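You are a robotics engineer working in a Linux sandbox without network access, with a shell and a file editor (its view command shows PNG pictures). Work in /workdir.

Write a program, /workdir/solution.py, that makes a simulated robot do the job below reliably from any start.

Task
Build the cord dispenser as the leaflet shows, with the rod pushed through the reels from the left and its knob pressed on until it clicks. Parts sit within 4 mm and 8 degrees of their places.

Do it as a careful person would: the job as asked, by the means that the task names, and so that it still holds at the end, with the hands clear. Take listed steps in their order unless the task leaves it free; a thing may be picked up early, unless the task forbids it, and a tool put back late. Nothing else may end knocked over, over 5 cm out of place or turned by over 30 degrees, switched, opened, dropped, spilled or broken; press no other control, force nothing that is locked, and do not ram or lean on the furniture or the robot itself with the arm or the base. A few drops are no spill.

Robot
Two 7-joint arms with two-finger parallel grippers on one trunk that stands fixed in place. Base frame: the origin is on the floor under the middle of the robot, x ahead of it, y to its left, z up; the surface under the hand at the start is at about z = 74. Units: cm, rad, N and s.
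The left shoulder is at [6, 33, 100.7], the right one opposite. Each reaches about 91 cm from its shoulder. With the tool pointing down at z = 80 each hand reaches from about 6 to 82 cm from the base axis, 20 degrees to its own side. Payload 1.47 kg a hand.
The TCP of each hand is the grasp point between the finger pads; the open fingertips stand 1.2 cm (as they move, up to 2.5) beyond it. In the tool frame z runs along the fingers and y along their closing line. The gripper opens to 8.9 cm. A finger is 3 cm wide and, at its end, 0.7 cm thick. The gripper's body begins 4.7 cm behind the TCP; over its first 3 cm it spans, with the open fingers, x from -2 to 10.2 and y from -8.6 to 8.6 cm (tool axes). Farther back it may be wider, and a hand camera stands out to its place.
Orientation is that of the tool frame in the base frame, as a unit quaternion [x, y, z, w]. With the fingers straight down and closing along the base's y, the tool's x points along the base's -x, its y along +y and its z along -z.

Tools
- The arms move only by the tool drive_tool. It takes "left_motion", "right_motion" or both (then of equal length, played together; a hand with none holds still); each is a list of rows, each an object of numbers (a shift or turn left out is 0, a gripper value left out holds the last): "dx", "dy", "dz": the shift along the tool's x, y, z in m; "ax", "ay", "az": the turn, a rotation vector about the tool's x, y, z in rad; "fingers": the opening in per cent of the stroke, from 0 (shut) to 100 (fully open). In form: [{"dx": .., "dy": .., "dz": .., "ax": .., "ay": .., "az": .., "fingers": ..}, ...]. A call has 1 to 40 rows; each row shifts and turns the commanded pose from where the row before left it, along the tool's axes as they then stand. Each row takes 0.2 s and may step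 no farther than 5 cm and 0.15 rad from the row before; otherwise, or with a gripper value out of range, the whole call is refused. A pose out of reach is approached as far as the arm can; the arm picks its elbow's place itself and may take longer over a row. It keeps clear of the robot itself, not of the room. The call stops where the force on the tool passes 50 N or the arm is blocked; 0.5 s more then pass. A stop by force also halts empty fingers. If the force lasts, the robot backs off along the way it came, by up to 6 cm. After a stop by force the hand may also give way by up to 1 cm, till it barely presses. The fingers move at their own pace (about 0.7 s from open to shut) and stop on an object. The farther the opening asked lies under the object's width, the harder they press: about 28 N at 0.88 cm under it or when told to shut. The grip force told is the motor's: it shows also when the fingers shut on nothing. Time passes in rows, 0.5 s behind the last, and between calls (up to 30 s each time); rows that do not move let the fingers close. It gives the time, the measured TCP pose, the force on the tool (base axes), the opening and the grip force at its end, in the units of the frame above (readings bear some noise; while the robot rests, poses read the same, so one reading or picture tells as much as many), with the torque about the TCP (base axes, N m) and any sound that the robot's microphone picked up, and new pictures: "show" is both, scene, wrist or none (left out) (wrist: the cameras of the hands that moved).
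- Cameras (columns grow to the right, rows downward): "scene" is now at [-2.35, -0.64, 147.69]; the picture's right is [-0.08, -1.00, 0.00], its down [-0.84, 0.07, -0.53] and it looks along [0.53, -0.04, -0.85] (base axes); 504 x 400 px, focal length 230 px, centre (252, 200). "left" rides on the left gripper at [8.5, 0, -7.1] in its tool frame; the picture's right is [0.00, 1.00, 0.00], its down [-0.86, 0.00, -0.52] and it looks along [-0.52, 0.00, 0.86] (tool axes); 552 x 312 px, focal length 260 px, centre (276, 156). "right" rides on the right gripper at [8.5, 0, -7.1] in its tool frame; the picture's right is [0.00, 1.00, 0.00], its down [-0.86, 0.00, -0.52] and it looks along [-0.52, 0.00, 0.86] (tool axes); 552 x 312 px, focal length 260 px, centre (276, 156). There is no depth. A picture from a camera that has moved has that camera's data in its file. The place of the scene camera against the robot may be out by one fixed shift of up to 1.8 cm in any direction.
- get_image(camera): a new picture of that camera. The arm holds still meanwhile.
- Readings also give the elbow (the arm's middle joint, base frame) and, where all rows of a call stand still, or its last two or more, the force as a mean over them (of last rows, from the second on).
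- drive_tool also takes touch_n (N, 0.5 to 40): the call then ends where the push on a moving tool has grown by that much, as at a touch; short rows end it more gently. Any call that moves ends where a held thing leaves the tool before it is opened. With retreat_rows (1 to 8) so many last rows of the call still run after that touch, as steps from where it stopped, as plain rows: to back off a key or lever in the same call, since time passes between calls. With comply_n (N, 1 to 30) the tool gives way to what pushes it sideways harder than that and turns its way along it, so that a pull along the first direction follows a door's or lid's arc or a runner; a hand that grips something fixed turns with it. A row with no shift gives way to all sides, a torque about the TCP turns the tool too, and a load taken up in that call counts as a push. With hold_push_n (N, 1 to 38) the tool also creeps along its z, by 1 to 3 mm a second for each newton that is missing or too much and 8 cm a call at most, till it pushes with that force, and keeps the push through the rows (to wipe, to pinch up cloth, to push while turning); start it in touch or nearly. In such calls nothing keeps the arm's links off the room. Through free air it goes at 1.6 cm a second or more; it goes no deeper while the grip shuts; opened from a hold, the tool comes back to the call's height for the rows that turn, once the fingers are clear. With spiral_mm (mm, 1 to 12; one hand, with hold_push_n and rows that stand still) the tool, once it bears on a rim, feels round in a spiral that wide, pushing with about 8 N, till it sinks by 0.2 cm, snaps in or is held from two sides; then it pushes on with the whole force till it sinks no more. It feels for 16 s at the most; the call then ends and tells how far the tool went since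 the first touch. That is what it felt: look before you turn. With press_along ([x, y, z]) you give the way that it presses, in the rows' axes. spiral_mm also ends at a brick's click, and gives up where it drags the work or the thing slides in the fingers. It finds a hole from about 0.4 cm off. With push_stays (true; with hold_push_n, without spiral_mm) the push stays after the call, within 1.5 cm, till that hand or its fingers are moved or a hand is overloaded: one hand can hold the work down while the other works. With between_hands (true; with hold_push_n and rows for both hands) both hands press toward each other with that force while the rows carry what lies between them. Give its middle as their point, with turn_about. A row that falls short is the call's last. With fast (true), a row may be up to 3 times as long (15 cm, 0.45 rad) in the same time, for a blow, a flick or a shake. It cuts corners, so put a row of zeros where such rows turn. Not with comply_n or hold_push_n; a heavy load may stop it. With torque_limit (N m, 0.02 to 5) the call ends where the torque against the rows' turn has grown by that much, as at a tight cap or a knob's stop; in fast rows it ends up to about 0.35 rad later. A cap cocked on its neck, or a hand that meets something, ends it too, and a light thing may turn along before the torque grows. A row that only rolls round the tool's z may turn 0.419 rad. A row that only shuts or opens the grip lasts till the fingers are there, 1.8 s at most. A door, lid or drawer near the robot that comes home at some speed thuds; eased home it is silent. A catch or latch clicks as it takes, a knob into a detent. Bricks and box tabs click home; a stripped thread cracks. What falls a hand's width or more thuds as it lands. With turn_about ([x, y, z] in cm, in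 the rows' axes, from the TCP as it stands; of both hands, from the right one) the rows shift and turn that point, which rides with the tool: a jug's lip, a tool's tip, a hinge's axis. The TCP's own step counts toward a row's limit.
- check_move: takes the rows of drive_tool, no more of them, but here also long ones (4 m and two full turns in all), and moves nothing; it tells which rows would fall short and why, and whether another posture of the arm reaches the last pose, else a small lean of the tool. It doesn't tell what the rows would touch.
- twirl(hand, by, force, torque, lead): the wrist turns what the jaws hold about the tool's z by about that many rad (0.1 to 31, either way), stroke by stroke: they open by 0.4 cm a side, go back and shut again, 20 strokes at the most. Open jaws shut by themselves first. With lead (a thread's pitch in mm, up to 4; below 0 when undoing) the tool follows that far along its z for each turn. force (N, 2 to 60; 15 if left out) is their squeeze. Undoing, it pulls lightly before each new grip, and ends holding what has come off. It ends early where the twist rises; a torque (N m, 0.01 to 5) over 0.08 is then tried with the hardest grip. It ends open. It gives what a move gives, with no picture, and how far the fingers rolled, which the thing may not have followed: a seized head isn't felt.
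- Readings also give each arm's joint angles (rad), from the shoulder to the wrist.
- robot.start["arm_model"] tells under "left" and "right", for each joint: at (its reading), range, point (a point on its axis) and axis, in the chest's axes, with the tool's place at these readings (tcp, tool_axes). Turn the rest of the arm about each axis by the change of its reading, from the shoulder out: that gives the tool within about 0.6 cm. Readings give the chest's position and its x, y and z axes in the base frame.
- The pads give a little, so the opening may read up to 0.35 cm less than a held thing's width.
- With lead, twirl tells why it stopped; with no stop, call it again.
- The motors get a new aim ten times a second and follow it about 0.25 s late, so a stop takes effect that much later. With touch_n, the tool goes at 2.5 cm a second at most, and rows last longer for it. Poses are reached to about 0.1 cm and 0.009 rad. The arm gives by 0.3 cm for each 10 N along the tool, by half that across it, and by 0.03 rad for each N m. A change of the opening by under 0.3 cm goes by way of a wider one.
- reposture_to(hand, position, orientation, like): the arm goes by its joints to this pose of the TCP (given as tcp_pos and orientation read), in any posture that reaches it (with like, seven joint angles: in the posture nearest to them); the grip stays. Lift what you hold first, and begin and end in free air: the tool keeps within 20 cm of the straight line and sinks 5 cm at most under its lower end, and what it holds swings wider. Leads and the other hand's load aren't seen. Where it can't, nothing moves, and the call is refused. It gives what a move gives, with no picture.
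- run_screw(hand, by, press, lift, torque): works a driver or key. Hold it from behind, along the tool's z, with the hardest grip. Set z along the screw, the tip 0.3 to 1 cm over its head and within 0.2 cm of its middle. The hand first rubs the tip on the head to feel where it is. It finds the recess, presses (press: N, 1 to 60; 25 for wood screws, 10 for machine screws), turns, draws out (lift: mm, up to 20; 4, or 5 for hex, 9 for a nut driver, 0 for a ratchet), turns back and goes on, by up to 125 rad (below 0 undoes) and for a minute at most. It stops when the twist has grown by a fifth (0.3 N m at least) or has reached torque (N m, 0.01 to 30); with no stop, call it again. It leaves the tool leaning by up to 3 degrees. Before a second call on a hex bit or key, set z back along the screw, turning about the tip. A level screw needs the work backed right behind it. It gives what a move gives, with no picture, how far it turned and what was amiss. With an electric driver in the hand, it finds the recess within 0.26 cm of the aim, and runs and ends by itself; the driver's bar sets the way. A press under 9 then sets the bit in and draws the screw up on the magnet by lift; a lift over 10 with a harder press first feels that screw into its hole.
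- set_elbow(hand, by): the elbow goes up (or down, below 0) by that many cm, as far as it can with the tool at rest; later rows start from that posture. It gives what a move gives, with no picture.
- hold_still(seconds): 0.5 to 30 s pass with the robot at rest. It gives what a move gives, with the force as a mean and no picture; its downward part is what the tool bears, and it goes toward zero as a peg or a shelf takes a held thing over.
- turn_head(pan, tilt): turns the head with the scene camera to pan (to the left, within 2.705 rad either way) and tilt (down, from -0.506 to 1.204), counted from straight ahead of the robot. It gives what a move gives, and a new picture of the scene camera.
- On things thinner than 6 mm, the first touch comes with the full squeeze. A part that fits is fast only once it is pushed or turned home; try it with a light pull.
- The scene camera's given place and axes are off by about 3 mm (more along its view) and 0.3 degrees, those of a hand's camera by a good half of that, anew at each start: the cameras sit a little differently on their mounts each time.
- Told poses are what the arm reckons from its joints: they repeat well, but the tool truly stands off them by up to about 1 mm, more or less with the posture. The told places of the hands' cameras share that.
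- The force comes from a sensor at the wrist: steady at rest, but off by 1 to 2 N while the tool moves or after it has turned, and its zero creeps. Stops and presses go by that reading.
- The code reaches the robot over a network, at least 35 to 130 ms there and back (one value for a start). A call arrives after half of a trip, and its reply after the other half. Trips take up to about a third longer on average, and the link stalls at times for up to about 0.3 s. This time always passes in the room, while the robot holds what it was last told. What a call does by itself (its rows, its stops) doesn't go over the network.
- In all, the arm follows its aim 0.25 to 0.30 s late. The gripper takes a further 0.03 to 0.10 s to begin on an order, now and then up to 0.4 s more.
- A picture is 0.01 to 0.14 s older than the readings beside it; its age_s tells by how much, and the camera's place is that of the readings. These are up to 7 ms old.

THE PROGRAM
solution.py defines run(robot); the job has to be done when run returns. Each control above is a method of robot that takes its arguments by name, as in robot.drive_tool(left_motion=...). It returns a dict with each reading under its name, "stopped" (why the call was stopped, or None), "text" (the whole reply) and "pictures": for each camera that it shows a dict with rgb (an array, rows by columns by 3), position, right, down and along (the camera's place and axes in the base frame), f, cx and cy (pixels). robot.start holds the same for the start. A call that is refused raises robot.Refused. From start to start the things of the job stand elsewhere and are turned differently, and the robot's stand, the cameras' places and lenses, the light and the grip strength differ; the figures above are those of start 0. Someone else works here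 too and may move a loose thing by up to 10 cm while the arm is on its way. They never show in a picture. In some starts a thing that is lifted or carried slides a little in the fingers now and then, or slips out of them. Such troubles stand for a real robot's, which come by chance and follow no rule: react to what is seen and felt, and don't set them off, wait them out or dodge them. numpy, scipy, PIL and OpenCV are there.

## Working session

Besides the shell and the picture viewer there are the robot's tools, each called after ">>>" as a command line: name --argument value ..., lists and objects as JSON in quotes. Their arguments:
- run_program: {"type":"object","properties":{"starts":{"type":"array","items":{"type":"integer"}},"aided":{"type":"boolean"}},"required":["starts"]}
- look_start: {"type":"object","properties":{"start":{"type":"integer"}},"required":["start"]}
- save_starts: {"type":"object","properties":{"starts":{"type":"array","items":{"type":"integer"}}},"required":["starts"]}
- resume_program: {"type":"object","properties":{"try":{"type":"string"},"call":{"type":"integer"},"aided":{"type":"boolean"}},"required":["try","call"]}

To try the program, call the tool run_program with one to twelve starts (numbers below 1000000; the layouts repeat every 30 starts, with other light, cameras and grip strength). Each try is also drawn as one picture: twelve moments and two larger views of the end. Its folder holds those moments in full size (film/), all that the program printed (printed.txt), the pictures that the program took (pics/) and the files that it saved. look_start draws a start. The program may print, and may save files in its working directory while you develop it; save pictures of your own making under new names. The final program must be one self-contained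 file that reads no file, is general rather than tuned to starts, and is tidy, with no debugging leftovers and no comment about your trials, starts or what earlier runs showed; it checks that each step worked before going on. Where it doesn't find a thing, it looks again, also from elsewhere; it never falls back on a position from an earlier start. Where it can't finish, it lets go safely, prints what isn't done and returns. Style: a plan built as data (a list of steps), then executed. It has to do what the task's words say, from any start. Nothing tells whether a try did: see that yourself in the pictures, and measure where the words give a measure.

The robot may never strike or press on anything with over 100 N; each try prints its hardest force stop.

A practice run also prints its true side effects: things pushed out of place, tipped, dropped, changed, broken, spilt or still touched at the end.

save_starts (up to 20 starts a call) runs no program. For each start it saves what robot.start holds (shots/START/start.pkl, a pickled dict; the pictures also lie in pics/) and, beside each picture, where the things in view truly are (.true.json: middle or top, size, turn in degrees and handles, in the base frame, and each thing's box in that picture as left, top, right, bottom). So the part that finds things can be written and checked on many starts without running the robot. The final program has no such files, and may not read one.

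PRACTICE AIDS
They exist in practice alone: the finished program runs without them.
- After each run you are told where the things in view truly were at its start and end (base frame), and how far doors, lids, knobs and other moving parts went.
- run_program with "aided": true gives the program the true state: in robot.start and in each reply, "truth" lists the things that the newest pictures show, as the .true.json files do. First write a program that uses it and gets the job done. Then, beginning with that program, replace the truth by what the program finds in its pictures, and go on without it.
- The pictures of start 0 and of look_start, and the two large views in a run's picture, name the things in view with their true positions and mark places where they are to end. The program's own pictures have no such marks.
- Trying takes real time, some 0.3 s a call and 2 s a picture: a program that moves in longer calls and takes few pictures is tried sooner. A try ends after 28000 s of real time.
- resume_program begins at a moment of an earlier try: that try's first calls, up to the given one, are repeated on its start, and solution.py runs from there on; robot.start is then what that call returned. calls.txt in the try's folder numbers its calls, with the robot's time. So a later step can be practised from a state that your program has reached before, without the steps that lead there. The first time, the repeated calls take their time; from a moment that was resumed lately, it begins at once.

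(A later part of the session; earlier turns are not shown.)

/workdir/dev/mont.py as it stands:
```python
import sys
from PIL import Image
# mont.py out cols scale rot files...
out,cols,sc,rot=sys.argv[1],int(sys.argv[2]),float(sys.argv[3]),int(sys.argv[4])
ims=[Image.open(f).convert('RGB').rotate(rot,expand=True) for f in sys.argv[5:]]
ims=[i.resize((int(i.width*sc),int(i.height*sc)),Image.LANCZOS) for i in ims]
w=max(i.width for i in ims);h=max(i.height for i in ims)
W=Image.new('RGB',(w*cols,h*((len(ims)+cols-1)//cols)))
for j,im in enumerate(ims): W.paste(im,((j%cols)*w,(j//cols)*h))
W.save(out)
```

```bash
            reply = self.overview(arm, np.clip(middle, 38, 56), 17 if arm.side > 0 else -21)
            arm.mount = camera_on_fingers([start["pictures"][arm.name], reply["pictures"][arm.name]], arm.opening)[0]
            self.world.observe(self.look(arm, reply))
        for name in PARTS:
            self.find(name)

    def find(self, name):
        """Looks over the table until the part's place is known."""
        for x, y in ((42, 14), (42, -16), (56, 14), (56, -16), (32, 8), (34, -12), (46, -34), (46, 0)):
            if self.world.known(name):
                return
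            arm = self.body.left if y > 0 else self.body.right
            if not self.world.load(arm):
                self.park(self.body.other(arm))
                self.world.observe(self.look(arm, self.overview(arm, x, y)))
        if not self.world.known(name):
            raise Trouble(f"the {name} is nowhere to be seen")

    def pick_cost(self, arm, name, place, grip):
        """How awkward it is to take a part lying at place with this grip; None where it cannot be done."""
        tool = place @ grip.tool
        if tool[2, 2] > -0.85 or lowest([(tool, finger_blocks(grip.width))]) < TABLE + 0.05:
            return None
        blocks = hand_blocks(wide(grip))
        solids = [(tool, blocks), (tool @ shift(z=-HOVER / 2), blocks), (shift(z=HOVER) @ tool, blocks)]
        room = self.world.room(solids, [name])
        if room < 0.1:
            return None
        postures = [arm.solve(tool), arm.solve(tool @ shift(z=-HOVER))]
        if any(joints is None for joints in postures) or np.abs(postures[0] - postures[1]).max() > 1:
            return None
        return 3 / min(room, 2.5) + 0.3 * abs(postures[0][6]) - 0.02 * arm.side * tool[1, 3]

    def fit_cost(self, arm, name, grip, base):
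        """How awkward it is to seat a part with this grip; None where it cannot be done."""
        tool = base @ PARTS[name].seat @ grip.tool
        joints = arm.solve(tool)
        room = self.world.room([(tool, hand_blocks(grip.width))], [name, "base"])
        if joints is None or room < 0.1 or arm.side * tool[1, 2] > 0.3:
            return None
        return 1 / min(room, 2.5) + 0.3 * abs(joints[6]) + (arm.side * tool[1, 0] < 0)

    def choose_way(self, name, base):
        """The least awkward way to get a part into a grip that seats it, by one hand or else by both."""
        part, place = PARTS[name], self.world.place(name)
        fits = [(cost, arm, grip) for arm in self.body.arms for grip in part.grips
                if (cost := self.fit_cost(arm, name, grip, base)) is not None]
        direct = [(cost, arm, grip, arm, grip) for cost, arm, grip in fits]
        passed = [(cost, self.body.other(arm), help, arm, grip) for cost, arm, grip in fits for help in part.helps
                  if self.meeting_axes(arm, grip, help) is not None]
        for options in (direct, passed):
            ways = [(cost + more, Way(likeness, picker, pick, fitter, grip))
                    for cost, picker, pick, fitter, grip in options for likeness in part.likenesses
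                    if (more := self.pick_cost(picker, name, place @ likeness, pick)) is not None]
            if ways:
                return min(ways, key=lambda way: way[0])[1]
        raise Trouble(f"there is no way to take hold of the {name}")

    def sight(self, name, view):
        """Measures a part on the table or on the rest. False if the view does not show it."""
        world = self.world
        seen = world.observe(view)
        if world.holder(name) == "rest" and world.known(name):
            score, place = world.fit(name, world.place(name), view, ON_TABLE * (0.1, 0.1, 1, 1, 1, 0.1))
            if (score or 0) > PLAUSIBLE:
                world.put(name, place, "rest")
                return True
        return name in seen

    def descend(self, arm, goal, **options):
        """A straight move that ends at an unexpected touch and backs off from it."""
        start = arm.aim
        reply = self.body.drive(arm, [goal], step=0.5, still=1, touch_n=5, **options)
        if reply["stopped"]:
            self.body.drive(arm, [start])
            raise Trouble(f"the {arm.name} hand met something on its way")
        return reply

    def close_on(self, arm, name, grip):
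        self.body.set_fingers(arm, 0)
        if not -0.75 < arm.opening - grip.width < 0.35:
            self.body.set_fingers(arm, wide(grip))
            self.body.drive(arm, [arm.aim @ shift(z=-HOVER)])
            raise Trouble(f"the fingers did not close on the {name}")

    def pick(self, name, way):
        """Takes a part up. False if it was not lying as thought, so that the way has to be chosen anew."""
        arm, world = way.picker, self.world
        self.park(self.body.other(arm))
        world.put(name, world.place(name) @ way.likeness, world.holder(name))
        thought = world.place(name)
        reply = self.travel(arm, thought @ way.pick.tool @ shift(z=-HOVER), wide(way.pick), show="wrist")
        if not self.sight(name, self.look(arm, reply)):
            raise Trouble(f"the {name} is not where it was")
        if not alike(world.place(name), thought, 1.2, 0.2) or self.pick_cost(arm, name, world.place(name), way.pick) is None:
            return False
        thought = world.place(name)
        goal = thought @ way.pick.tool
        self.body.move(arm, goal @ shift(z=2 - HOVER))
        reply = self.descend(arm, goal, show="wrist")
        score, place = world.fit(name, thought, self.look(arm, reply))
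        if (score or 0) < GONE or not alike(place, thought, 0.5, 0.1):
            self.body.move(arm, goal @ shift(z=-HOVER))
            return False
        self.close_on(arm, name, way.pick)
        world.things[name], self.grip[name] = (arm, inverse(way.pick.tool)), way.pick
        reply = self.body.drive(arm, [shift(z=5) @ arm.aim], step=1.5, still=1, show="wrist")
        self.check_held(arm, name, self.look(arm, reply))
        return True

    def check_held(self, arm, name, view):
        """Measures how a part sits in the fingers."""
        world = self.world
        if arm.opening > self.grip[name].width - 0.8:
            for reaches in ((5, 3, 2, 1.5), (14, 10, 7, 5, 3, 2, 1.5)):
                score, place = world.fit(name, world.place(name), view, IN_FINGERS, arm.tool[:3, :3], reaches)
                if (score or 0) > PLAUSIBLE:
                    return world.put(name, place, arm)
        raise Trouble(f"the {name} has slipped")

    def meeting_axes(self, taker, grip, help):
        """The part's turn at which two hands in these grips lean toward each other; None if they would clash."""
        if separation([(grip.tool, hand_blocks(wide(grip)))], [(help.tool, hand_blocks(wide(help)))]) < 0.1:
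            return None
        taking, giving = grip.tool[:3, 2], help.tool[:3, 2]
        down, left = unit(taking + giving), unit(giving - taking) * taker.side
        return turn(X, 0.26 * taker.side) @ inverse(pose(axes=np.column_stack([np.cross(left, -down), left, -down])))

    def meeting_place(self, name, way):
        """A low place over a free patch of the table where both hands can hold the part."""
        axes = self.meeting_axes(way.fitter, way.grip, way.pick)
        things = np.vstack([apply(place, block.corners) for place, blocks in self.world.solids([name]) for block in blocks])

        def cost(spot):
            free = np.linalg.norm(things[:, :2] - spot[:2], axis=1).min()
            return 0.3 * np.hypot(spot[0] - 44, spot[1] + 10 * way.fitter.side) - min(free, 9) + spot[2]

        spots = itertools.product(range(36, 61, 4), range(-22, 23, 4), TABLE + np.array([11, 14, 17, 20]))
        for spot in sorted(spots, key=cost):
            place = pose(spot) @ axes
            holds = ((way.picker, place @ way.pick.tool), (way.fitter, place @ way.grip.tool))
            poses = [(arm, tool @ shift(z=back)) for arm, tool in holds for back in (0, -HOVER)]
            if (self.world.room([(tool, hand_blocks(STROKE)) for _, tool in poses], [name]) > 2.5
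                    and all(arm.solve(tool) is not None for arm, tool in poses)):
                return place
        raise Trouble(f"there is no room to pass the {name} on")

    def pass_on(self, name, way):
        """Hands a part over in the air."""
        giver, taker, world = way.picker, way.fitter, self.world
        reply = self.travel(giver, self.meeting_place(name, way) @ way.pick.tool, show="wrist")
        self.check_held(giver, name, self.look(giver, reply))
        reply = self.travel(taker, world.place(name) @ way.grip.tool @ shift(z=-HOVER), wide(way.grip), show="wrist")
        for back in (-3.0, 0.0):
            score, place = world.fit(name, world.place(name), self.look(taker, reply), LOOSE * 0.3)
            if (score or 0) < PLAUSIBLE:
                raise Trouble(f"the {taker.name} hand does not see the {name}")
            world.put(name, place, giver)
            reply = self.descend(taker, place @ way.grip.tool @ shift(z=back), show="wrist" if back else "none")
        self.close_on(taker, name, way.grip)
        world.things[name], self.grip[name] = (taker, inverse(way.grip.tool)), way.grip
        self.body.set_fingers(giver, wide(way.pick))
        self.body.move(giver, giver.aim @ shift(z=-HOVER))
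        self.park(giver)

    def fetch(self, name, base):
        """Gets a part into a grip that seats it in the base at that pose, and gives the arm."""
        for _ in range(4):
            self.find(name)
            way = self.choose_way(name, base)
            if self.pick(name, way):
                if way.fitter is not way.picker:
                    self.pass_on(name, way)
                return way.fitter
        raise Trouble(f"the {name} does not stay where it is seen")

    def let_go(self, arm, name, holder, spread=1.2):
        """Opens the fingers a little, leaves the part with its new holder and draws the hand back."""
        self.world.put(name, self.world.place(name), holder)
        self.body.set_fingers(arm, min(self.grip[name].width + spread, STROKE))
        return self.body.move(arm, arm.aim @ shift(z=-HOVER), step=2.5, still=1, show="wrist")
EOF
cat > dev/src/8_job.py <<'EOF'


# ---------------------------------------------------------------- the job

class Job(Hands):
    """The steps of the leaflet."""

    def base_spot(self):
        """A free place where the base faces the robot and both hands have room along its axle."""
        world, now = self.world, self.world.place("base")
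        strokes = [box((-29, 0), both(3.5, AXLE_Y), (3.4, 12)), box((0, 20), both(9, AXLE_Y), (3.4, 12)),
                   box(both(16), both(9, AXLE_Y), (7, 16))]

        def cost(place):
            return (gap(place, now) + 0.5 * np.hypot(place[0, 3] - 47, place[1, 3])
                    + 12 * abs(wrap(heading(place) + PI / 2)))

        spots = [shift(now[0, 3] + x, now[1, 3] + y, TABLE) @ turn(Z, yaw - PI / 2)
                 for x in range(-8, 9, 2) for y in range(-10, 11, 2) for yaw in (0, -0.2, 0.2)]
        spots = sorted(spots, key=cost)
        if abs(wrap(heading(now) + PI / 2)) < 0.3:
            spots.insert(0, now)
        for margin in (2.0, 1.0, 0.4):
            for place in spots:
                if (place[1, 3] < world.wall - 33
                        and separation([(place, SHAPES["base"].blocks[:3])], world.solids(["base"])) > margin
                        and separation([(place, strokes)], world.solids(["base", *ON_REST])) > 0.2):
                    return place
        raise Trouble("there is no free place for the base")

    def set_base(self, name):
        """Turns the base so that its pins face the robot."""
        self.find(name)
        spot = self.base_spot()
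        if alike(spot, self.world.place(name), 0.01, 0.01):
            return
        arm = self.fetch(name, spot)
        reply = self.travel(arm, shift(z=4) @ spot @ self.grip[name].tool, show="wrist")
        view = self.look(arm, reply)
        self.check_held(arm, name, view)
        self.world.observe(view)
        goal = self.base_spot() @ inverse(self.world.things[name][1])
        self.body.move(arm, shift(z=3.5) @ goal)
        self.body.drive(arm, [shift(z=-0.4) @ goal], step=0.3, touch_n=4)
        view = self.look(arm, self.let_go(arm, name, None, 2))
        self.world.put(name, shift(*self.world.place(name)[:2, 3], TABLE) @ turn(Z, heading(self.world.place(name))))
        if name not in self.world.observe(view):
            raise Trouble("the base is not seen standing on the table")

    def tool_for(self, name, offset):
        """The tool's pose that puts the held part at its seat, shifted by offset along the base's axes."""
        return self.world.place("base") @ pose(offset) @ PARTS[name].seat @ inverse(self.world.things[name][1])

    def measure(self, arm, name, reply):
        """Measures the held part and the base in one picture, and gives the part's offset from its seat."""
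        view = self.look(arm, reply)
        self.check_held(arm, name, view)
        if not self.world.follow("base", view, 0.2):
            raise Trouble("the base is not where it was")
        return self.offset(name)

    def offset(self, name):
        return (inverse(self.world.place("base")) @ self.world.place(name))[:3, 3] - PARTS[name].seat[:3, 3]

    def line_up(self, arm, name, far, near):
        """Brings the held part by sight to just before its seat."""
        for _ in range(3):
            before = self.world.place("base")
            self.measure(arm, name, self.travel(arm, self.tool_for(name, far), show="wrist"))
            if alike(self.world.place("base"), before, 1.0, 0.1):
                break
        for _ in range(3):
            self.measure(arm, name, self.descend(arm, self.tool_for(name, near), show="wrist"))
            if alike(arm.tool, self.tool_for(name, near), 0.12, 0.015):
                break

    def check_seated(self, name, view):
        """Confirms that a part sits at its place in the base."""
        world = self.world
        world.follow("base", view, 0.2)
        if not world.known("base"):
            raise Trouble("the base is not where it was")
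        score, place = world.fit(name, world.place("base") @ PARTS[name].seat, view, LOOSE * 0.3)
        world.put(name, place, "base")
        if (score or 0) < PLAUSIBLE or np.linalg.norm(self.offset(name)) > 0.4:
            raise Trouble(f"the {name} is not seen in its place")

    def lower_in(self, name, entry, spread):
        """Lowers a part into its seat from above; entry is the height over the seat at which it first meets the base."""
        arm = self.fetch(name, self.world.place("base"))
        self.line_up(arm, name, (entry + 3.5) * Z, (entry + 0.5) * Z)
        self.body.move(arm, self.tool_for(name, (entry + 0.4) * Z))
        reply = self.body.drive(arm, [self.tool_for(name, -0.4 * Z)], step=0.25, touch_n=5, show="wrist")
        if self.measure(arm, name, reply)[2] > 0.3:
            raise Trouble(f"the {name} does not go down")
        self.check_seated(name, self.look(arm, self.let_go(arm, name, "base", spread)))


Step = collections.namedtuple("Step", "outcome action arguments")

PLAN = [
    Step("parts found", Job.survey, ()),
    Step("base standing with its pins toward the robot", Job.set_base, ("base",)),
    Step("first divider in its slot", Job.lower_in, ("first divider", 1.9, 1.2)),
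    Step("second divider in its slot", Job.lower_in, ("second divider", 1.9, 1.2)),
    Step("red reel in the left bay", Job.lower_in, ("red reel", 4.4, 1.2)),
    Step("yellow reel in the middle bay", Job.lower_in, ("yellow reel", 3.3, 1.2)),
    Step("blue reel in the right bay", Job.lower_in, ("blue reel", 4.4, 1.2)),
]


def run(robot):
    job = Job(robot)
    for step in PLAN:
        try:
            step.action(job, *step.arguments)
        except Trouble as trouble:
            print("Not done:", step.outcome, "-", trouble)
            return
EOF
python - <<'EOF'
p='/workdir/dev/src/1_geometry.py'; s=open(p).read()
s=s.replace('''def angle_between(''','''def alike(a, b, distance, angle):
    return gap(a, b) < distance and np.linalg.norm(turn_between(a, b)) < angle


def angle_between(''')
open(p,'w').write(s)
p='/workdir/dev/src/5_world.py'; s=open(p).read()
s=s.replace('''class World:''','''def corners_of(solids):
    return np.vstack([apply(place, block.corners) for place, blocks in solids for block in blocks])


def lowest(solids):
    return corners_of(solids)[:, 2].min()


class World:''')
old=s[s.index("    def room(self"):s.index("    def fit(self")]
s=s.replace(old,'''    def room(self, solids, without=()):
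        """How far these solids stay from the wall and from all other things."""
        return min(self.wall - corners_of(solids)[:, 1].max(), separation(solids, self.solids(without)))

''')
open(p,'w').write(s)
p='/workdir/dev/src/7_hands.py'; s=open(p).read()
s=s.replace("things = np.vstack([apply(place, block.corners) for place, blocks in self.world.solids([name]) for block in blocks])","things = corners_of(self.world.solids([name]))")
s=s.replace("lowest([(tool, finger_blocks(grip.width))])","lowest([(tool, hand_blocks(grip.width))])")
s=s.replace('''            if (self.world.room([(tool, hand_blocks(STROKE)) for _, tool in poses], [name]) > 2.5
''','''            hands = [(tool, hand_blocks(STROKE)) for _, tool in poses]
            if (min(self.world.room(hands, [name]), lowest(hands) - TABLE) > 2.5
''')
open(p,'w').write(s)
p='/workdir/dev/src/4_arms.py'; s=open(p).read()
s=s.replace('''    def set_fingers(''','''    def reposture(self, arm, goal, joints):
        self.call("reposture_to", hand=arm.name, position=goal[:3, 3].tolist(), like=joints.tolist(),
                  orientation=Rotation.from_matrix(goal[:3, :3]).as_quat().tolist())
        arm.aim = self.held_to_readings(arm, goal)

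    def set_fingers(''')
s=s.replace("not alike_placeholder","")
s=s.replace('''        if reply["stopped"] or gap(arm.tool, waypoints[-1]) > 1 or np.linalg.norm(turn_between(arm.tool, waypoints[-1])) > 0.06:''','''        if reply["stopped"] or not alike(arm.tool, waypoints[-1], 1, 0.06):''')
open(p,'w').write(s)
EOF
cat > dev/hooks.py <<'EOF'


# ======================= development hooks
import time, pickle, sys, traceback
np.set_printoptions(precision=2, suppress=True, linewidth=200)
_LOG = open('dev.log', 'w'); _S = dict(n=0, job=None, truth={}, t=0, pic=0, views=[], calls=[])
_NM = {'base': 'dispenser base', 'red reel': 'red cord reel', 'yellow reel': 'yellow cord reel', 'blue reel': 'blue cord reel', 'comb': 'cord comb',
       'rest': 'parts rest', 'knob': 'rod knob', 'rod': 'reel rod', 'first divider': 'divider', 'second divider': 'divider',
       'yellow case': 'yellow sample case', 'green case': 'green sample case'}
def _log(*a):
    print(*a, file=_LOG, flush=True)
def _err(name, place):
    ts = [t for t in _S['truth'] if t['name'] == _NM.get(name)]
    if not ts: return ''
    m = apply(place, SHAPES[name].middle); e = min((m - t['centre'] for t in ts), key=np.linalg.norm)
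    return f' err{e}'
_call = Body.call
def call(self, control, **k):
    t0 = time.time(); r = _call(self, control, **k); _S['n'] += 1
    if r.get('pictures') and 'truth' in r: _S['truth'] = r['truth']
    h = k.get('hand') or k.get('camera') or ('left' if 'left_motion' in k else 'right')
    rows = k.get(h + '_motion', [])
    opts = {a: b for a, b in k.items() if 'motion' not in a and a not in ('position', 'orientation', 'like', 'hand')}
    if h == 'scene': h = 'left'
    arm = self.left if h == 'left' else self.right
    _log(f"#{_S['n']} t{r['time_s']:.1f} {control[:5]} {h[0]} n{len(rows)} {opts} p{arm.tool[:3,3]} F{arm.force} o{arm.opening} g{r[h+'_grasp_force']} q3={arm.joints[2]:.2f} q7={arm.joints[6]:.2f}",
         'STOP ' + r['stopped'] if r['stopped'] else '', {a: b for a, b in r.items() if 'sound' in a or 'heard' in a} or '')
    _S['calls'].append((control, opts, {a: b for a, b in r.items() if a != 'pictures'}))
    return r
Body.call = call
_fit = World.fit
def fit(self, name, guess, view, *a, **k):
    s, p = _fit(self, name, guess, view, *a, **k)
    view.fits.append((name, s, p))
    if not _S.get('searching') and (name == _S.get('part') or name == 'base' or (s or 0) < 0.5):
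        _log(f"    fit {name} {'None' if s is None else round(s, 2)} moved {p[:3,3]-guess[:3,3]} rot {np.degrees(guess[:3,:3] @ turn_between(guess, p))}{_err(name, p)}")
    return s, p
World.fit = fit
_search = World.search
def search(self, name, view, *a, **k):
    _S['searching'] = True; r = _search(self, name, view, *a, **k); _S['searching'] = False
    if r[0] > 0.4: _log(f"    search {name} {r[0]:.2f} at {r[1][:3,3]}{_err(name, r[1])}")
    return r
World.search = search
def _flush():
    for n, v in _S['views']:
        im = cv2.resize(v.rgb, None, fx=2, fy=2, interpolation=cv2.INTER_CUBIC); best = {}
        for name, s, p in v.fits:
            if (s or 0) >= best.get(name, (-1,))[0]: best[name] = (s or 0, p)
        for name, (s, p) in best.items():
            rows = visible_edges(SHAPES[name], p, v, [(q, SHAPES[o].blocks) for o, (t, q) in best.items() if o != name and t > 0.45])
            for x, y in (v.project(apply(p, rows[:, :3])) + 0.5) * 2: im[int(y), int(x)] = im[int(y) - 1, int(x)] = (0, 255, 0) if s > 0.45 else (255, 0, 255)
        im = np.ascontiguousarray(im[::-1, ::-1]); cv2.putText(im, str(n), (5, 25), 0, 0.9, (255, 0, 0), 2)
        cv2.imwrite(f'ov_{n:03d}.jpg', im[..., ::-1], [cv2.IMWRITE_JPEG_QUALITY, 88])
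    _S['views'] = []
_view = World.view
def view(self, arm, picture):
    v = _view(self, arm, picture); v.fits = []; _S['pic'] += 1; _S['views'].append((_S['pic'], v)); _log(f"  view {_S['pic']} {arm.name}")
    if len(_S['views']) > 3:
        keep = _S['views'][-2:]; _S['views'] = _S['views'][:-2]; _flush(); _S['views'] = keep
    return v
World.view = view
_offset = Job.offset
def offset(self, name):
    o = _offset(self, name); seat = self.world.place('base') @ PARTS[name].seat
    _log(f"    offset {name} {o} rot {np.degrees(PARTS[name].seat[:3,:3] @ turn_between(seat, self.world.place(name)))}"); return o
Job.offset = offset
def _trace(cls, fn):
    f = getattr(cls, fn)
    def g(self, *a, **k):
        t0 = time.process_time(); _log(f"> {fn}", *[x for x in a if isinstance(x, str)])
        if fn == 'fetch': _S['part'] = a[0]
        try: r = f(self, *a, **k)
        except Trouble as e: _log(f"< {fn} TROUBLE {e}"); raise
        if fn == 'choose_way': _log(f"  way {r.picker.name}->{r.fitter.name} cpu {time.process_time()-t0:.1f}")
        return r
    setattr(cls, fn, g)
for _fn in ('fetch', 'choose_way', 'pick', 'pass_on', 'let_go'): _trace(Hands, _fn)
for _fn in ('line_up', 'check_seated'): _trace(Job, _fn)
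_run = run
def run(robot):
    t0 = time.time(); _S['truth'] = robot.start.get('truth', [])
    try: _run(robot)
    except Exception: _log(traceback.format_exc()); raise
    finally:
        _flush(); pickle.dump(_S['calls'], open('calls.pkl', 'wb')); print('calls', _S['n'], 'views', _S['pic'], 'real', round(time.time() - t0), 'cpu', round(time.process_time()))
EOF
dev/build.sh dev/hooks.py && cat > /tmp/t.py <<'EOF'
import pickle,glob,time,types,json
exec(''.join(open(f).read() for f in sorted(glob.glob('/workdir/dev/src/*.py'))))
np.set_printoptions(precision=2,suppress=True,linewidth=170)
NM={'leaflet':'leaflet','base':'dispenser base','red reel':'red cord reel','yellow reel':'yellow cord reel','blue reel':'blue cord reel','yellow case':'yellow sample case','green case':'green sample case','comb':'cord comb','rest':'parts rest','knob':'rod knob'}
import sys
for i in map(int,sys.argv[1:]):
    s=pickle.load(open(f'/workdir/shots/{i}/start.pkl','rb')); t0=time.time()
    T={t['name']:t for f in glob.glob(f'/workdir/shots/{i}/pics/*.true.json') for t in json.load(open(f))['things']}
    j=Job(types.SimpleNamespace(start=s)); w=j.world
    for n,tn in NM.items():
        if tn in T:
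            w.put(n,shift(*T[tn]['centre'][:2],74)@turn(Z,np.radians(T[tn]['yaw']))@(SHAPES[n].stances or [[UPRIGHT]])[0][0])
            if n!='leaflet': w.wall=max(w.wall,apply(w.place(n),SHAPES[n].corners)[:,1].max()+WALL_GAP)
    if 'leaflet' not in T: w.put('leaflet',find_leaflet([w.view(a,s['pictures'][a.name]) for a in j.body.arms],w.solids()))
    out=f'{i} wall {w.wall:.0f}'
    try:
        spot=j.base_spot(); out+=f" base d{spot[:2,3]-w.place('base')[:2,3]} {np.degrees(heading(spot)):.0f}"
    except Trouble as e: print(out,e); continue
    for n in PARTS:
        try:
            way=j.choose_way(n,spot); out+=f' | {n[:5]} {way.picker.name[0]}{way.fitter.name[0]}'
            if way.picker is not way.fitter: out+=str(j.meeting_place(n,way)[:3,3].astype(int))
        except Trouble as e: out+=f' | {n[:5]} FAIL {str(e)[9:20]}'
        w.put(n,spot@PARTS[n].seat,None if n=='base' else 'base')
    print(out,f'{time.time()-t0:.0f}s',flush=True)
EOF
cp /tmp/t.py dev/t_plan.py; export OMP_NUM_THREADS=1 OPENBLAS_NUM_THREADS=1; python dev/t_plan.py $(seq 0 14) > /tmp/a.txt 2>&1 & python dev/t_plan.py $(seq 15 29) > /tmp/b.txt 2>&1; wait; cat /tmp/a.txt /tmp/b.txt
```

```text
1344 solution.py
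0 wall 38 base d[0. 0.] -90 | base rr | first ll | secon ll | red r rl[44 -2 85] | yello rl[44 -2 85] | blue  rl[ 40 -14  85] | rod FAIL no way to t | knob rr | comb ll 11s
1 wall 42 base d[0. 0.] -90 | base rr | first ll | secon ll | red r rl[ 40 -18  85] | yello rl[ 40 -18  85] | blue  rl[ 44 -18  85] | rod ll | knob rr | comb ll 12s
2 wall 42 base d[0. 0.] -90 | base rr | first ll | secon ll | red r rl[ 36 -14  85] | yello rl[ 36 -14  85] | blue  rl[ 44 -10  85] | rod FAIL no way to t | knob rr | comb rr 10s
3 wall 37 base d[0. 0.] -92 | base rr | first ll | secon ll | red r rl[60 -6 85] | yello rl[56 -6 85] | blue  rl[ 40 -22  85] | rod FAIL no way to t | knob rr | comb ll 11s
4 wall 41 base d[0. 0.] -95 | base ll | first ll | secon ll | red r rl[ 44 -10  85] | yello rl[ 44 -10  85] | blue  rl[ 44 -14  85] | rod FAIL no way to t | knob rr | comb rr 5s
5 wall 39 base d[0. 0.] -90 | base ll | first ll | secon ll | red r rl[ 44 -22  85] | yello lr[56 -2 85] | blue  rl[ 40 -14  85] | rod FAIL no way to t | knob rr | comb rr 9s
6 wall 52 base d[0. 0.] -90 | base ll | first ll | secon ll | red r rl[ 44 -14  85] | yello rl[ 48 -10  85] | blue  rl[ 44 -10  85] | rod FAIL no way to t | knob rr | comb ll 5s
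7 wall 41 base d[0. 0.] -90 | base ll | first ll | secon ll | red r rl[36 -6 85] | yello rl[36 -6 85] | blue  rl[ 36 -10  85] | rod FAIL no way to t | knob rr | comb ll 13s
8 wall 41 base d[0. 0.] -92 | base ll | first ll | secon ll | red r rl[44 -2 85] | yello rl[44 -2 85] | blue  rl[44 -2 85] | rod FAIL no way to t | knob rr | comb rr 11s
9 wall 42 base d[0. 0.] -90 | base rr | first ll | secon ll | red r rl[ 48 -14  85] | yello rl[ 48 -14  85] | blue  rl[ 40 -10  85] | rod FAIL no way to t | knob rr | comb ll 8s
10 wall 43 base d[0. 0.] -90 | base rr | first ll | secon ll | red r rl[ 36 -22  85] | yello rl[ 40 -14  85] | blue  rl[ 40 -14  85] | rod FAIL no way to t | knob rr | comb ll 9s
11 wall 40 base d[0. 0.] -90 | base ll | first ll | secon ll | red r rl[40  2 85] | yello rl[40  2 85] | blue  rl[ 44 -10  85] | rod FAIL no way to t | knob rr | comb rr 9s
12 wall 36 base d[0. 0.] -90 | base ll | first ll | secon ll | red r rl[ 52 -10  85] | yello rl[ 52 -10  85] | blue  rl[ 48 -14  85] | rod FAIL no way to t | knob rr | comb rr 4s
13 wall 40 base d[-2.  0.] -90 | base rr | first ll | secon ll | red r rl[ 48 -22  85] | yello rl[ 48 -22  85] | blue  rl[ 44 -10  85] | rod FAIL no way to t | knob rr | comb ll 13s
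14 wall 42 base d[0. 0.] -88 | base ll | first ll | secon ll | red r lr[56 -2 85] | yello rl[ 44 -14  85] | blue  rl[ 44 -14  85] | rod FAIL no way to t | knob rr | comb ll 9s
15 wall 42 base d[0. 0.] -84 | base rr | first ll | secon ll | red r rl[ 36 -10  85] | yello rl[ 36 -10  85] | blue  rl[ 36 -10  85] | rod FAIL no way to t | knob rr | comb ll 17s
16 wall 43 base d[-2.  0.] -90 | base rr | first ll | secon ll | red r rl[ 36 -22  85] | yello rl[ 44 -18  85] | blue  rl[ 44 -18  85] | rod FAIL no way to t | knob rr | comb ll 12s
17 wall 44 base d[0. 0.] -90 | base ll | first ll | secon ll | red r rl[ 44 -18  85] | yello lr[60 -6 85] | blue  rl[ 44 -10  85] | rod FAIL no way to t | knob rr | comb rr 6s
18 wall 46 base d[0. 0.] -103 | base ll | first ll | secon ll | red r rl[ 44 -10  85] | yello rl[ 52 -14  85] | blue  rl[36 -6 85] | rod FAIL no way to t | knob rr | comb ll 5s
19 wall 38 base d[0. 0.] -79 | base rr | first ll | secon ll | red r rl[ 36 -10  85] | yello rl[ 36 -10  85] | blue  rl[ 36 -10  85] | rod FAIL no way to t | knob rr | comb rr 6s
20 wall 51 base d[0. 0.] -90 | base ll | first ll | secon ll | red r rl[ 36 -22  85] | yello rl[ 56 -14  85] | blue  rl[ 36 -10  85] | rod FAIL no way to t | knob rr | comb ll 5s
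21 wall 42 base d[0. 0.] -102 | base ll | first ll | secon ll | red r rl[ 44 -10  85] | yello rl[ 44 -10  85] | blue  rl[ 44 -10  85] | rod FAIL no way to t | knob rr | comb rr 18s
22 wall 39 base d[0. 0.] -94 | base ll | first ll | secon ll | red r rl[ 44 -14  85] | yello rl[ 44 -14  85] | blue  rl[ 44 -14  85] | rod FAIL no way to t | knob rr | comb ll 5s
23 wall 41 base d[0. 0.] -90 | base rr | first ll | secon ll | red r rl[ 44 -14  85] | yello rl[ 44 -14  85] | blue  rl[ 48 -14  85] | rod FAIL no way to t | knob rr | comb rr 8s
24 wall 50 base d[0. 0.] -83 | base ll | first ll | secon ll | red r rl[ 48 -14  85] | yello rl[ 52 -14  85] | blue  rl[ 44 -10  85] | rod FAIL no way to t | knob rr | comb ll 5s
25 wall 43 base d[0. 0.] -90 | base rr | first ll | secon ll | red r rl[ 44 -22  85] | yello rl[ 44 -22  85] | blue  rl[ 44 -10  85] | rod FAIL no way to t | knob rr | comb ll 9s
26 wall 39 base d[0. 0.] -90 | base rr | first ll | secon ll | red r rl[40 -6 85] | yello rl[ 44 -22  85] | blue  rl[ 36 -18  85] | rod FAIL no way to t | knob rr | comb ll 8s
27 wall 47 base d[-2.  0.] -101 | base ll | first ll | secon ll | red r rl[ 44 -10  85] | yello rl[ 44 -10  85] | blue  rl[ 40 -14  85] | rod FAIL no way to t | knob rr | comb ll 4s
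28 wall 41 base d[0. 0.] -90 | base rr | first ll | secon ll | red r rl[56 -6 85] | yello rl[ 48 -22  85] | blue  rl[ 48 -22  85] | rod FAIL no way to t | knob rr | comb FAIL no way to t 8s
29 wall 40 base d[0. 0.] -90 | base rr | first ll | secon ll | red r rl[36 -2 85] | yello rl[36 -2 85] | blue  rl[36 -2 85] | rod FAIL no way to t | knob rr | comb rr 9s
```

>>> run_program --starts '[0]' --aided true

```text
start 0: the program ran to its end; ended at 117 s after 48 calls; force stops 0; side effects: divider is still touched; picture: runs/009_start0/film.png
truly, at the start (base frame, cm): dispenser base middle [53.6, -3.4, 77.1], turned 90.0 degrees; divider middle [42.1, 25.4, 76.6], turned -93.0 degrees; divider middle [41.7, 18.4, 76.6], turned -93.0 degrees; red cord reel middle [34.4, -35.7, 75.5], turned -68.0 degrees; yellow cord reel middle [44.5, -20.8, 75.5], turned -84.0 degrees; blue cord reel middle [37.7, -11.2, 75.5], turned -90.0 degrees; reel rod middle [48.0, 22.7, 76.7], turned -3.0 degrees; cord comb middle [30.4, 0.9, 75.5], turned 109.0 degrees; rod knob middle [55.9, -22.0, 75.1], turned -111.0 degrees; parts rest middle [44.2, 21.8, 75.4], turned -93.0 degrees; yellow sample case middle [45.0, -42.5, 74.8], turned -6.0 degrees; green sample case middle [57.0, -49.5, 74.8], turned 5.0 degrees; leaflet middle [78.2, 2.7, 87.3], turned -84.0 degrees
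truly, at the end (base frame, cm): dispenser base middle [53.4, -3.1, 77.1], turned -89.0 degrees; divider middle [54.6, -0.7, 78.5], turned 91.0 degrees; divider middle [54.7, -5.3, 77.4], turned 91.0 degrees; red cord reel middle [34.4, -35.7, 75.5], turned -68.0 degrees; yellow cord reel middle [44.5, -20.8, 75.5], turned -84.0 degrees; blue cord reel middle [37.7, -11.2, 75.5], turned -90.0 degrees; reel rod middle [48.0, 22.7, 76.7], turned -3.0 degrees; cord comb middle [30.4, 0.9, 75.5], turned 109.0 degrees; rod knob middle [55.9, -22.0, 75.1], turned -111.0 degrees; leaflet middle [78.2, 2.7, 87.3], turned -84.0 degrees; parts rest middle [44.2, 21.8, 75.4], turned -93.0 degrees; yellow sample case middle [45.0, -42.5, 74.8], turned -6.0 degrees; brown mailer left inner wall middle [43.7, -53.6, 74.1], turned to 0.0 degrees (shut 90.0, open 0.0); brown mailer left wall top middle [43.7, -57.0, 74.1], turned to 0.0 degrees (shut 90.0, open 0.0); brown mailer left outer wall middle [43.7, -60.5, 74.1], turned to -0.0 degrees (shut 90.0, open 0.0); brown mailer left front ear middle [35.3, -61.6, 74.1], turned to -0.0 degrees (shut 90.0, open 0.0)
truly, parts that move: brown mailer left inner wall turns from 90 (shut) to 0 (open) degrees: 0 at the start, 0 to 0 on the way, 0 at the end; brown mailer left wall top turns from 90 (shut) to 0 (open) degrees: 0 at the start, 0 to 0 on the way, 0 at the end; brown mailer left outer wall turns from 90 (shut) to 0 (open) degrees: -0 at the start, -0 to -0 on the way, -0 at the end; brown mailer left front ear turns from 90 (shut) to 0 (open) degrees: -0 at the start, -0 to -0 on the way, -0 at the end
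Not done: second divider in its slot - the second divider does not go down
calls 48 views 23 real 156 cpu 6
```

```bash
cd /workdir && cut -c1-230 runs/009_start0/dev.log; python dev/mont.py /tmp/m.png 3 0.55 0 runs/009_start0/ov_0{08,09,14,15,16,17,21,22,23}.jpg
```

```text
  view 1 left
  view 2 right
    search base 0.76 at [53.62 -3.51 73.9 ] err[ 0.03 -0.11 -0.03]
    search blue reel 0.83 at [ 37.6  -11.13  75.51] err[-0.1   0.07  0.01]
    search rest 0.71 at [44.11 21.83 73.95] err[-0.09  0.03 -1.05]
    search knob 0.58 at [74.76 15.09 74.  ] err[18.86 37.09  0.  ]
    fit base 0.77 moved [0.1  0.35 0.06] rot [0.07 0.06 0.13] err[0.13 0.23 0.03]
    search yellow reel 0.96 at [ 44.44 -20.69  75.5 ] err[-0.06  0.11  0.  ]
    search yellow case 0.79 at [ 44.95 -42.38  73.86] err[-0.05  0.12 -0.09]
    search green case 0.57 at [ 56.74 -49.42  73.88] err[-0.26  0.07 -0.07]
    search knob 0.82 at [ 55.9  -21.91  74.  ] err[ 0.    0.09 -0.  ]
#1 t3.8 drive l n7 {} p[ 52.32  17.03 101.  ] F[ 0.7 -0.4  0.7] o8.87 g0.0 q3=-0.32 q7=-2.96  
#2 t4.8 drive l n2 {'show': 'wrist'} p[ 52.29  17.02 100.99] F[ 0.6 -0.5  0.6] o8.87 g0.0 q3=-0.32 q7=-2.96  
  view 3 left
    fit base 0.84 moved [-0.24 -0.26 -0.03] rot [0.03 0.04 0.15] err[-0.11 -0.02  0.01]
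    search comb 0.89 at [30.29  0.99 73.94] err[-0.11  0.09 -0.06]
#3 t7.4 drive r n8 {} p[ 52.38 -20.98 100.99] F[ 0.5 -0.3 -0.1] o8.87 g0.1 q3=-0.43 q7=-3.06  
#4 t8.4 drive r n2 {'show': 'wrist'} p[ 52.33 -21.01 101.03] F[ 0.5 -0.4  0.4] o8.87 g0.1 q3=-0.43 q7=-3.06  
  view 4 right
    fit base 0.85 moved [0.16 0.31 0.03] rot [ 0.    0.03 -0.06] err[0.05 0.28 0.04]
    search red reel 0.88 at [ 34.45 -35.5   75.49] err[ 0.05  0.2  -0.01]
    search green case 0.60 at [ 57.2  -49.41  73.9 ] err[ 0.2   0.09 -0.05]
> fetch base
> choose_way base
  way right->right cpu 0.0
> pick base
#5 t17.7 drive l n40 {} p[35.98 20.97 97.96] F[ 0.7 -0.8  0. ] o8.87 g0.0 q3=-0.16 q7=2.03  
#6 t18.7 drive l n2 {} p[35.98 20.97 97.98] F[0.3 0.  0. ] o8.87 g0.1 q3=-0.16 q7=2.03  
#7 t22.3 drive r n15 {} p[52.58 -3.24 85.49] F[ 0.6 -0.5 -1.1] o8.87 g0.1 q3=-0.61 q7=-1.23  
#8 t23.9 repos r n0 {} p[52.55 -3.17 85.52] F[ 0.5 -0.5 -1.2] o8.87 g0.0 q3=0.01 q7=-1.01  
#9 t24.9 drive r n2 {'show': 'wrist'} p[52.55 -3.17 85.51] F[ 0.4 -1.  -1.3] o8.87 g0.1 q3=0.01 q7=-1.01  
  view 5 right
    fit base 0.85 moved [-0.01 -0.24  0.13] rot [ 0.15 -0.03 -0.18] err[0.05 0.03 0.17]
#10 t25.9 drive r n1 {} p[52.5  -3.36 83.67] F[ 0.7 -0.5 -1. ] o8.87 g0.1 q3=0.01 q7=-1.01  
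#11 t29.1 drive r n13 {'touch_n': 5, 'show': 'wrist'} p[52.54 -3.4  77.59] F[-0.1  0.  -0.2] o8.87 g0.0 q3=0.01 q7=-1.01  
  view 6 right
    fit base 0.66 moved [ 0.05 -0.06  0.  ] rot [ 0.09 -0.07  0.02] err[ 0.1  -0.03  0.17]
#12 t31.0 drive r n2 {} p[52.53 -3.4  77.62] F[-0.3 -0.3 -0.1] o7.41 g28.1 q3=0.01 q7=-1.00  
#13 t32.6 drive r n5 {'show': 'wrist'} p[52.49 -3.31 82.63] F[ 0.2  0.  -3.4] o7.41 g27.8 q3=0.02 q7=-1.00  
  view 7 right
    fit base 0.7 moved [ 0.01 -0.05  0.05] rot [-0.03 -0.24  0.11] err[ 0.03 -0.06  0.21]
#14 t40.3 drive r n35 {} p[54.87 -3.14 86.86] F[-0.1 -0.3 -3.6] o7.41 g27.7 q3=-0.46 q7=1.95  
#15 t41.6 repos r n0 {} p[54.76 -3.14 86.82] F[-0.1 -0.4 -3.7] o7.41 g27.4 q3=-0.01 q7=2.12  
#16 t42.9 drive r n3 {'show': 'wrist'} p[54.8  -3.1  81.54] F[-0.1 -0.3 -3.5] o7.41 g28.0 q3=-0.02 q7=2.12  
  view 8 right
    fit base 0.74 moved [-0.    0.01  0.  ] rot [ 0.12 -0.17 -0.22] err[0.05 0.05 0.23]
#17 t43.9 drive r n1 {} p[54.8  -3.09 85.03] F[ 0.  -0.1 -3.5] o7.41 g27.9 q3=-0.02 q7=2.12  
#18 t47.3 drive r n14 {'touch_n': 4} p[54.82 -3.12 81.12] F[-0.1  0.1 -3.2] o7.41 g27.7 q3=-0.02 q7=2.12  
> let_go base
#19 t48.5 drive r n2 {} p[54.82 -3.13 81.12] F[0.2 0.2 0.4] o8.84 g0.1 q3=-0.02 q7=2.12  
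#20 t50.1 drive r n5 {'show': 'wrist'} p[54.76 -3.12 89.12] F[0.2 0.  0.2] o8.84 g0.0 q3=-0.02 q7=2.12  
  view 9 right
    fit base 0.8 moved [-0.15  0.04  0.11] rot [-0.08 -0.01  1.22] err[0.11 0.07 0.18]
> fetch first divider
> choose_way first divider
  way left->left cpu 0.1
> pick first divider
#21 t54.1 drive r n11 {} p[ 36.08 -29.91  98.04] F[ 0.2 -0.5 -0.1] o8.84 g0.0 q3=-0.19 q7=1.78  
#22 t56.0 drive r n2 {} p[ 35.98 -30.03  97.95] F[ 0.1  0.  -0.1] o8.84 g0.0 q3=-0.19 q7=1.78  
#23 t63.9 drive l n34 {} p[41.73 18.42 86.77] F[ 0.1 -0.3 -0.6] o7.89 g0.1 q3=-0.77 q7=-1.09  
#24 t65.6 repos l n0 {} p[41.61 18.43 86.93] F[ 0.3 -0.2 -0.3] o7.89 g0.1 q3=-0.01 q7=-1.23  
#25 t66.6 drive l n2 {'show': 'wrist'} p[41.62 18.44 86.96] F[ 0.2 -0.3 -0.3] o7.89 g0.1 q3=-0.01 q7=-1.23  
  view 10 left
    fit first divider 0.79 moved [ 0.04  0.04 -0.07] rot [-0.02 -0.    0.12] err[-0.01  0.19 -0.28]
#26 t67.5 drive l n1 {} p[41.7  18.63 84.82] F[ 0.  -0.3 -0.3] o7.89 g0.0 q3=-0.01 q7=-1.25  
#27 t70.9 drive l n14 {'touch_n': 5, 'show': 'wrist'} p[41.63 18.61 78.8 ] F[0.1 0.1 0.1] o7.89 g0.0 q3=-0.01 q7=-1.25  
  view 11 left
    fit first divider 0.7 moved [-0.02 -0.03  0.13] rot [ 0.06  0.04 -0.15] err[-0.03  0.16 -0.14]
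#28 t72.4 drive l n2 {} p[41.64 18.61 78.81] F[-0.1  0.1  0. ] o5.68 g27.8 q3=-0.01 q7=-1.25  
#29 t74.0 drive l n5 {'show': 'wrist'} p[41.67 18.61 83.86] F[-0.2  0.2 -0.2] o5.68 g27.8 q3=-0.01 q7=-1.25  
  view 12 left
    fit first divider 0.65 moved [ 0.01 -0.09  0.24] rot [ 0.88 -0.87 -0.61] err[-0.04  0.08 -0.11]
> line_up first divider
#30 t79.7 drive l n25 {} p[54.61 -5.27 87.6 ] F[-0.1  0.1 -0.3] o5.68 g27.6 q3=-0.11 q7=2.25  
#31 t80.7 drive l n2 {'show': 'wrist'} p[54.66 -5.31 85.02] F[-0.1  0.1  0. ] o5.68 g26.9 q3=-0.11 q7=2.24  
  view 13 left
    fit first divider 0.69 moved [ 0.02 -0.07 -0.15] rot [ 0.97 -0.53  0.27] err[-0.01 -0.25 -0.31]
    fit base 0.73 moved [-0.13 -0.16 -0.09] rot [0.07 0.04 0.25] err[-0.02 -0.09  0.1 ]
    offset first divider [-0.08  0.12  5.32] rot [0.41 0.85 0.08]
#32 t82.8 drive l n7 {'touch_n': 5, 'show': 'wrist'} p[54.55 -5.31 82.06] F[ 0.1 -0.2  0. ] o5.68 g27.8 q3=-0.10 q7=2.23  
  view 14 left
    fit first divider 0.79 moved [-0.01  0.07  0.09] rot [-0.08 -0.74  0.19] err[-0.06 -0.12 -0.17]
    fit base 0.71 moved [ 0.01 -0.03 -0.04] rot [ 0.06  0.08 -0.13] err[-0.01 -0.12  0.05]
    offset first divider [-0.12 -0.01  2.51] rot [ 1.14 -0.19  0.23]
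#33 t83.9 drive l n2 {'touch_n': 5, 'show': 'wrist'} p[54.61 -5.5  81.92] F[-0.2  0.1 -0.2] o5.68 g27.7 q3=-0.09 q7=2.21  
  view 15 left
    fit first divider 0.78 moved [0.   0.01 0.01] rot [ 0.15 -0.17  0.27] err[-0.04 -0.1  -0.2 ]
    fit base 0.74 moved [-0.02  0.02  0.01] rot [ 0.15  0.1  -0.  ] err[-0.02 -0.11  0.06]
    offset first divider [ 0.05 -0.01  2.38] rot [0.35 0.05 0.02]
#34 t84.7 drive l n1 {} p[54.65 -5.49 81.84] F[0.1 0.3 0. ] o5.68 g28.1 q3=-0.09 q7=2.21  
#35 t87.7 drive l n11 {'touch_n': 5, 'show': 'wrist'} p[54.67 -5.47 79.64] F[-0.4  0.2  0.6] o5.68 g28.1 q3=-0.09 q7=2.21 STOP stopped in row 11 (left hand): the force on the tool changed by as much as was asked; the commanded pos
  view 16 left
    fit first divider 0.79 moved [-0.    0.03  0.03] rot [ 0.39 -0.09  0.65] err[-0.09 -0.06 -0.15]
    fit base 0.7 moved [0.01 0.04 0.04] rot [0.09 0.   0.04] err[-0.01 -0.08  0.1 ]
    offset first divider [0.05 0.03 0.09] rot [0.28 0.19 0.79]
> let_go first divider base
#36 t89.0 drive l n2 {} p[54.55 -5.49 79.64] F[ 0.   0.1 -0.2] o6.94 g0.0 q3=-0.09 q7=2.21  
#37 t90.6 drive l n5 {'show': 'wrist'} p[54.69 -5.43 87.62] F[ 0.2  0.1 -0.6] o6.94 g0.1 q3=-0.10 q7=2.22  
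  view 17 left
> check_seated first divider
    fit base 0.79 moved [-0.01  0.02 -0.02] rot [0.03 0.02 0.08] err[-0.02 -0.06  0.08]
    fit first divider 0.86 moved [ 0.09 -0.01 -0.04] rot [ 0.97 -1.02  0.04] err[-0.07 -0.03 -0.21]
    offset first divider [ 0.01  0.09 -0.04] rot [1.04 0.94 0.05]
> fetch second divider
> choose_way second divider
  way left->left cpu 0.0
> pick second divider
#38 t96.9 drive l n27 {} p[42.19 25.65 86.91] F[ 0.  -0.2 -0.1] o7.92 g0.1 q3=-0.07 q7=-1.43  
#39 t97.9 drive l n2 {'show': 'wrist'} p[42.06 25.55 86.9 ] F[ 0.  -0.3 -0.2] o7.92 g0.0 q3=-0.07 q7=-1.42  
  view 18 left
    fit second divider 0.81 moved [ 0.06  0.21 -0.07] rot [-0.03 -0.04 -0.5 ] err[-0.05  0.13 -0.26]
#40 t98.9 drive l n1 {} p[41.99 25.54 84.9 ] F[0.1 0.  0.2] o7.92 g0.0 q3=-0.07 q7=-1.43  
#41 t102.1 drive l n13 {'touch_n': 5, 'show': 'wrist'} p[42.05 25.56 78.92] F[-0.1  0.1 -0.2] o7.92 g0.0 q3=-0.07 q7=-1.45  
  view 19 left
    fit second divider 0.67 moved [0.04 0.01 0.1 ] rot [-0.01  0.05  0.56] err[-0.01  0.14 -0.16]
#42 t103.5 drive l n2 {} p[42.05 25.57 78.92] F[-0.1 -0.1  0.1] o5.71 g28.0 q3=-0.07 q7=-1.45  
#43 t105.1 drive l n5 {'show': 'wrist'} p[42.08 25.55 83.92] F[-0.4  0.   0.1] o5.71 g28.3 q3=-0.07 q7=-1.43  
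  view 20 left
    fit second divider 0.72 moved [-0.01  0.05  0.05] rot [1.29 0.4  0.92] err[-0.02  0.15 -0.24]
> line_up second divider
#44 t111.2 drive l n27 {} p[54.44 -1.1  87.85] F[-0.3  0.  -0.3] o5.68 g26.9 q3=-0.03 q7=2.20  
#45 t112.3 drive l n2 {'show': 'wrist'} p[54.48 -1.11 85.06] F[-0.2 -0.2 -0.1] o5.68 g27.2 q3=-0.03 q7=2.19  
  view 21 left
    fit second divider 0.58 moved [-0.    0.27 -0.23] rot [11.6  -0.14 -0.32] err[-0.07 -0.34  0.04]
    fit base 0.76 moved [ 0.02 -0.03 -0.01] rot [-0.03 -0.03 -0.02] err[-0.01 -0.09  0.06]
    offset second divider [-0.28 -0.08  5.13] rot [ 0.2  11.93 -0.49]
#46 t114.3 drive l n7 {'touch_n': 5, 'show': 'wrist'} p[54.5  -0.39 82.29] F[ 0.1  0.  -0.1] o5.68 g27.6 q3=0.06 q7=2.00  
  view 22 left
    fit second divider 0.55 moved [-0.   -0.    0.04] rot [-0.48 -0.12 -0.49] err[-0.07 -0.27  0.07]
    fit base 0.8 moved [-0.02 -0.02 -0.02] rot [-0.13 -0.09  0.01] err[-0.03 -0.1   0.04]
    offset second divider [-0.06 -0.04  2.45] rot [-0.18 -0.26 -0.73]
#47 t115.3 drive l n1 {} p[54.44 -0.43 82.14] F[ 0.3 -0.1  0.1] o5.68 g27.1 q3=0.05 q7=2.02  
#48 t117.1 drive l n11 {'touch_n': 5, 'show': 'wrist'} p[54.55 -0.45 81.17] F[ 0.8 -0.6 -0.2] o5.68 g27.3 q3=0.05 q7=2.02 STOP stopped in row 7 (left hand): the force on the tool changed by as much as was asked; the commanded pose
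  view 23 left
    fit second divider 0.43 moved [ 0.03  0.23 -0.04] rot [ 4.11 -0.29  0.47] err[-0.09 -0.2   0.  ]
    fit second divider 0.56 moved [-0.03  1.75  0.16] rot [32.99  0.67 -0.2 ] err[-0.11  0.44 -0.09]
    fit base 0.87 moved [ 0.02 -0.03  0.  ] rot [-0.08 -0.19 -0.08] err[-0.02 -0.13  0.04]
    offset second divider [-1.81  0.02  1.49] rot [-0.2  33.31 -0.17]
```

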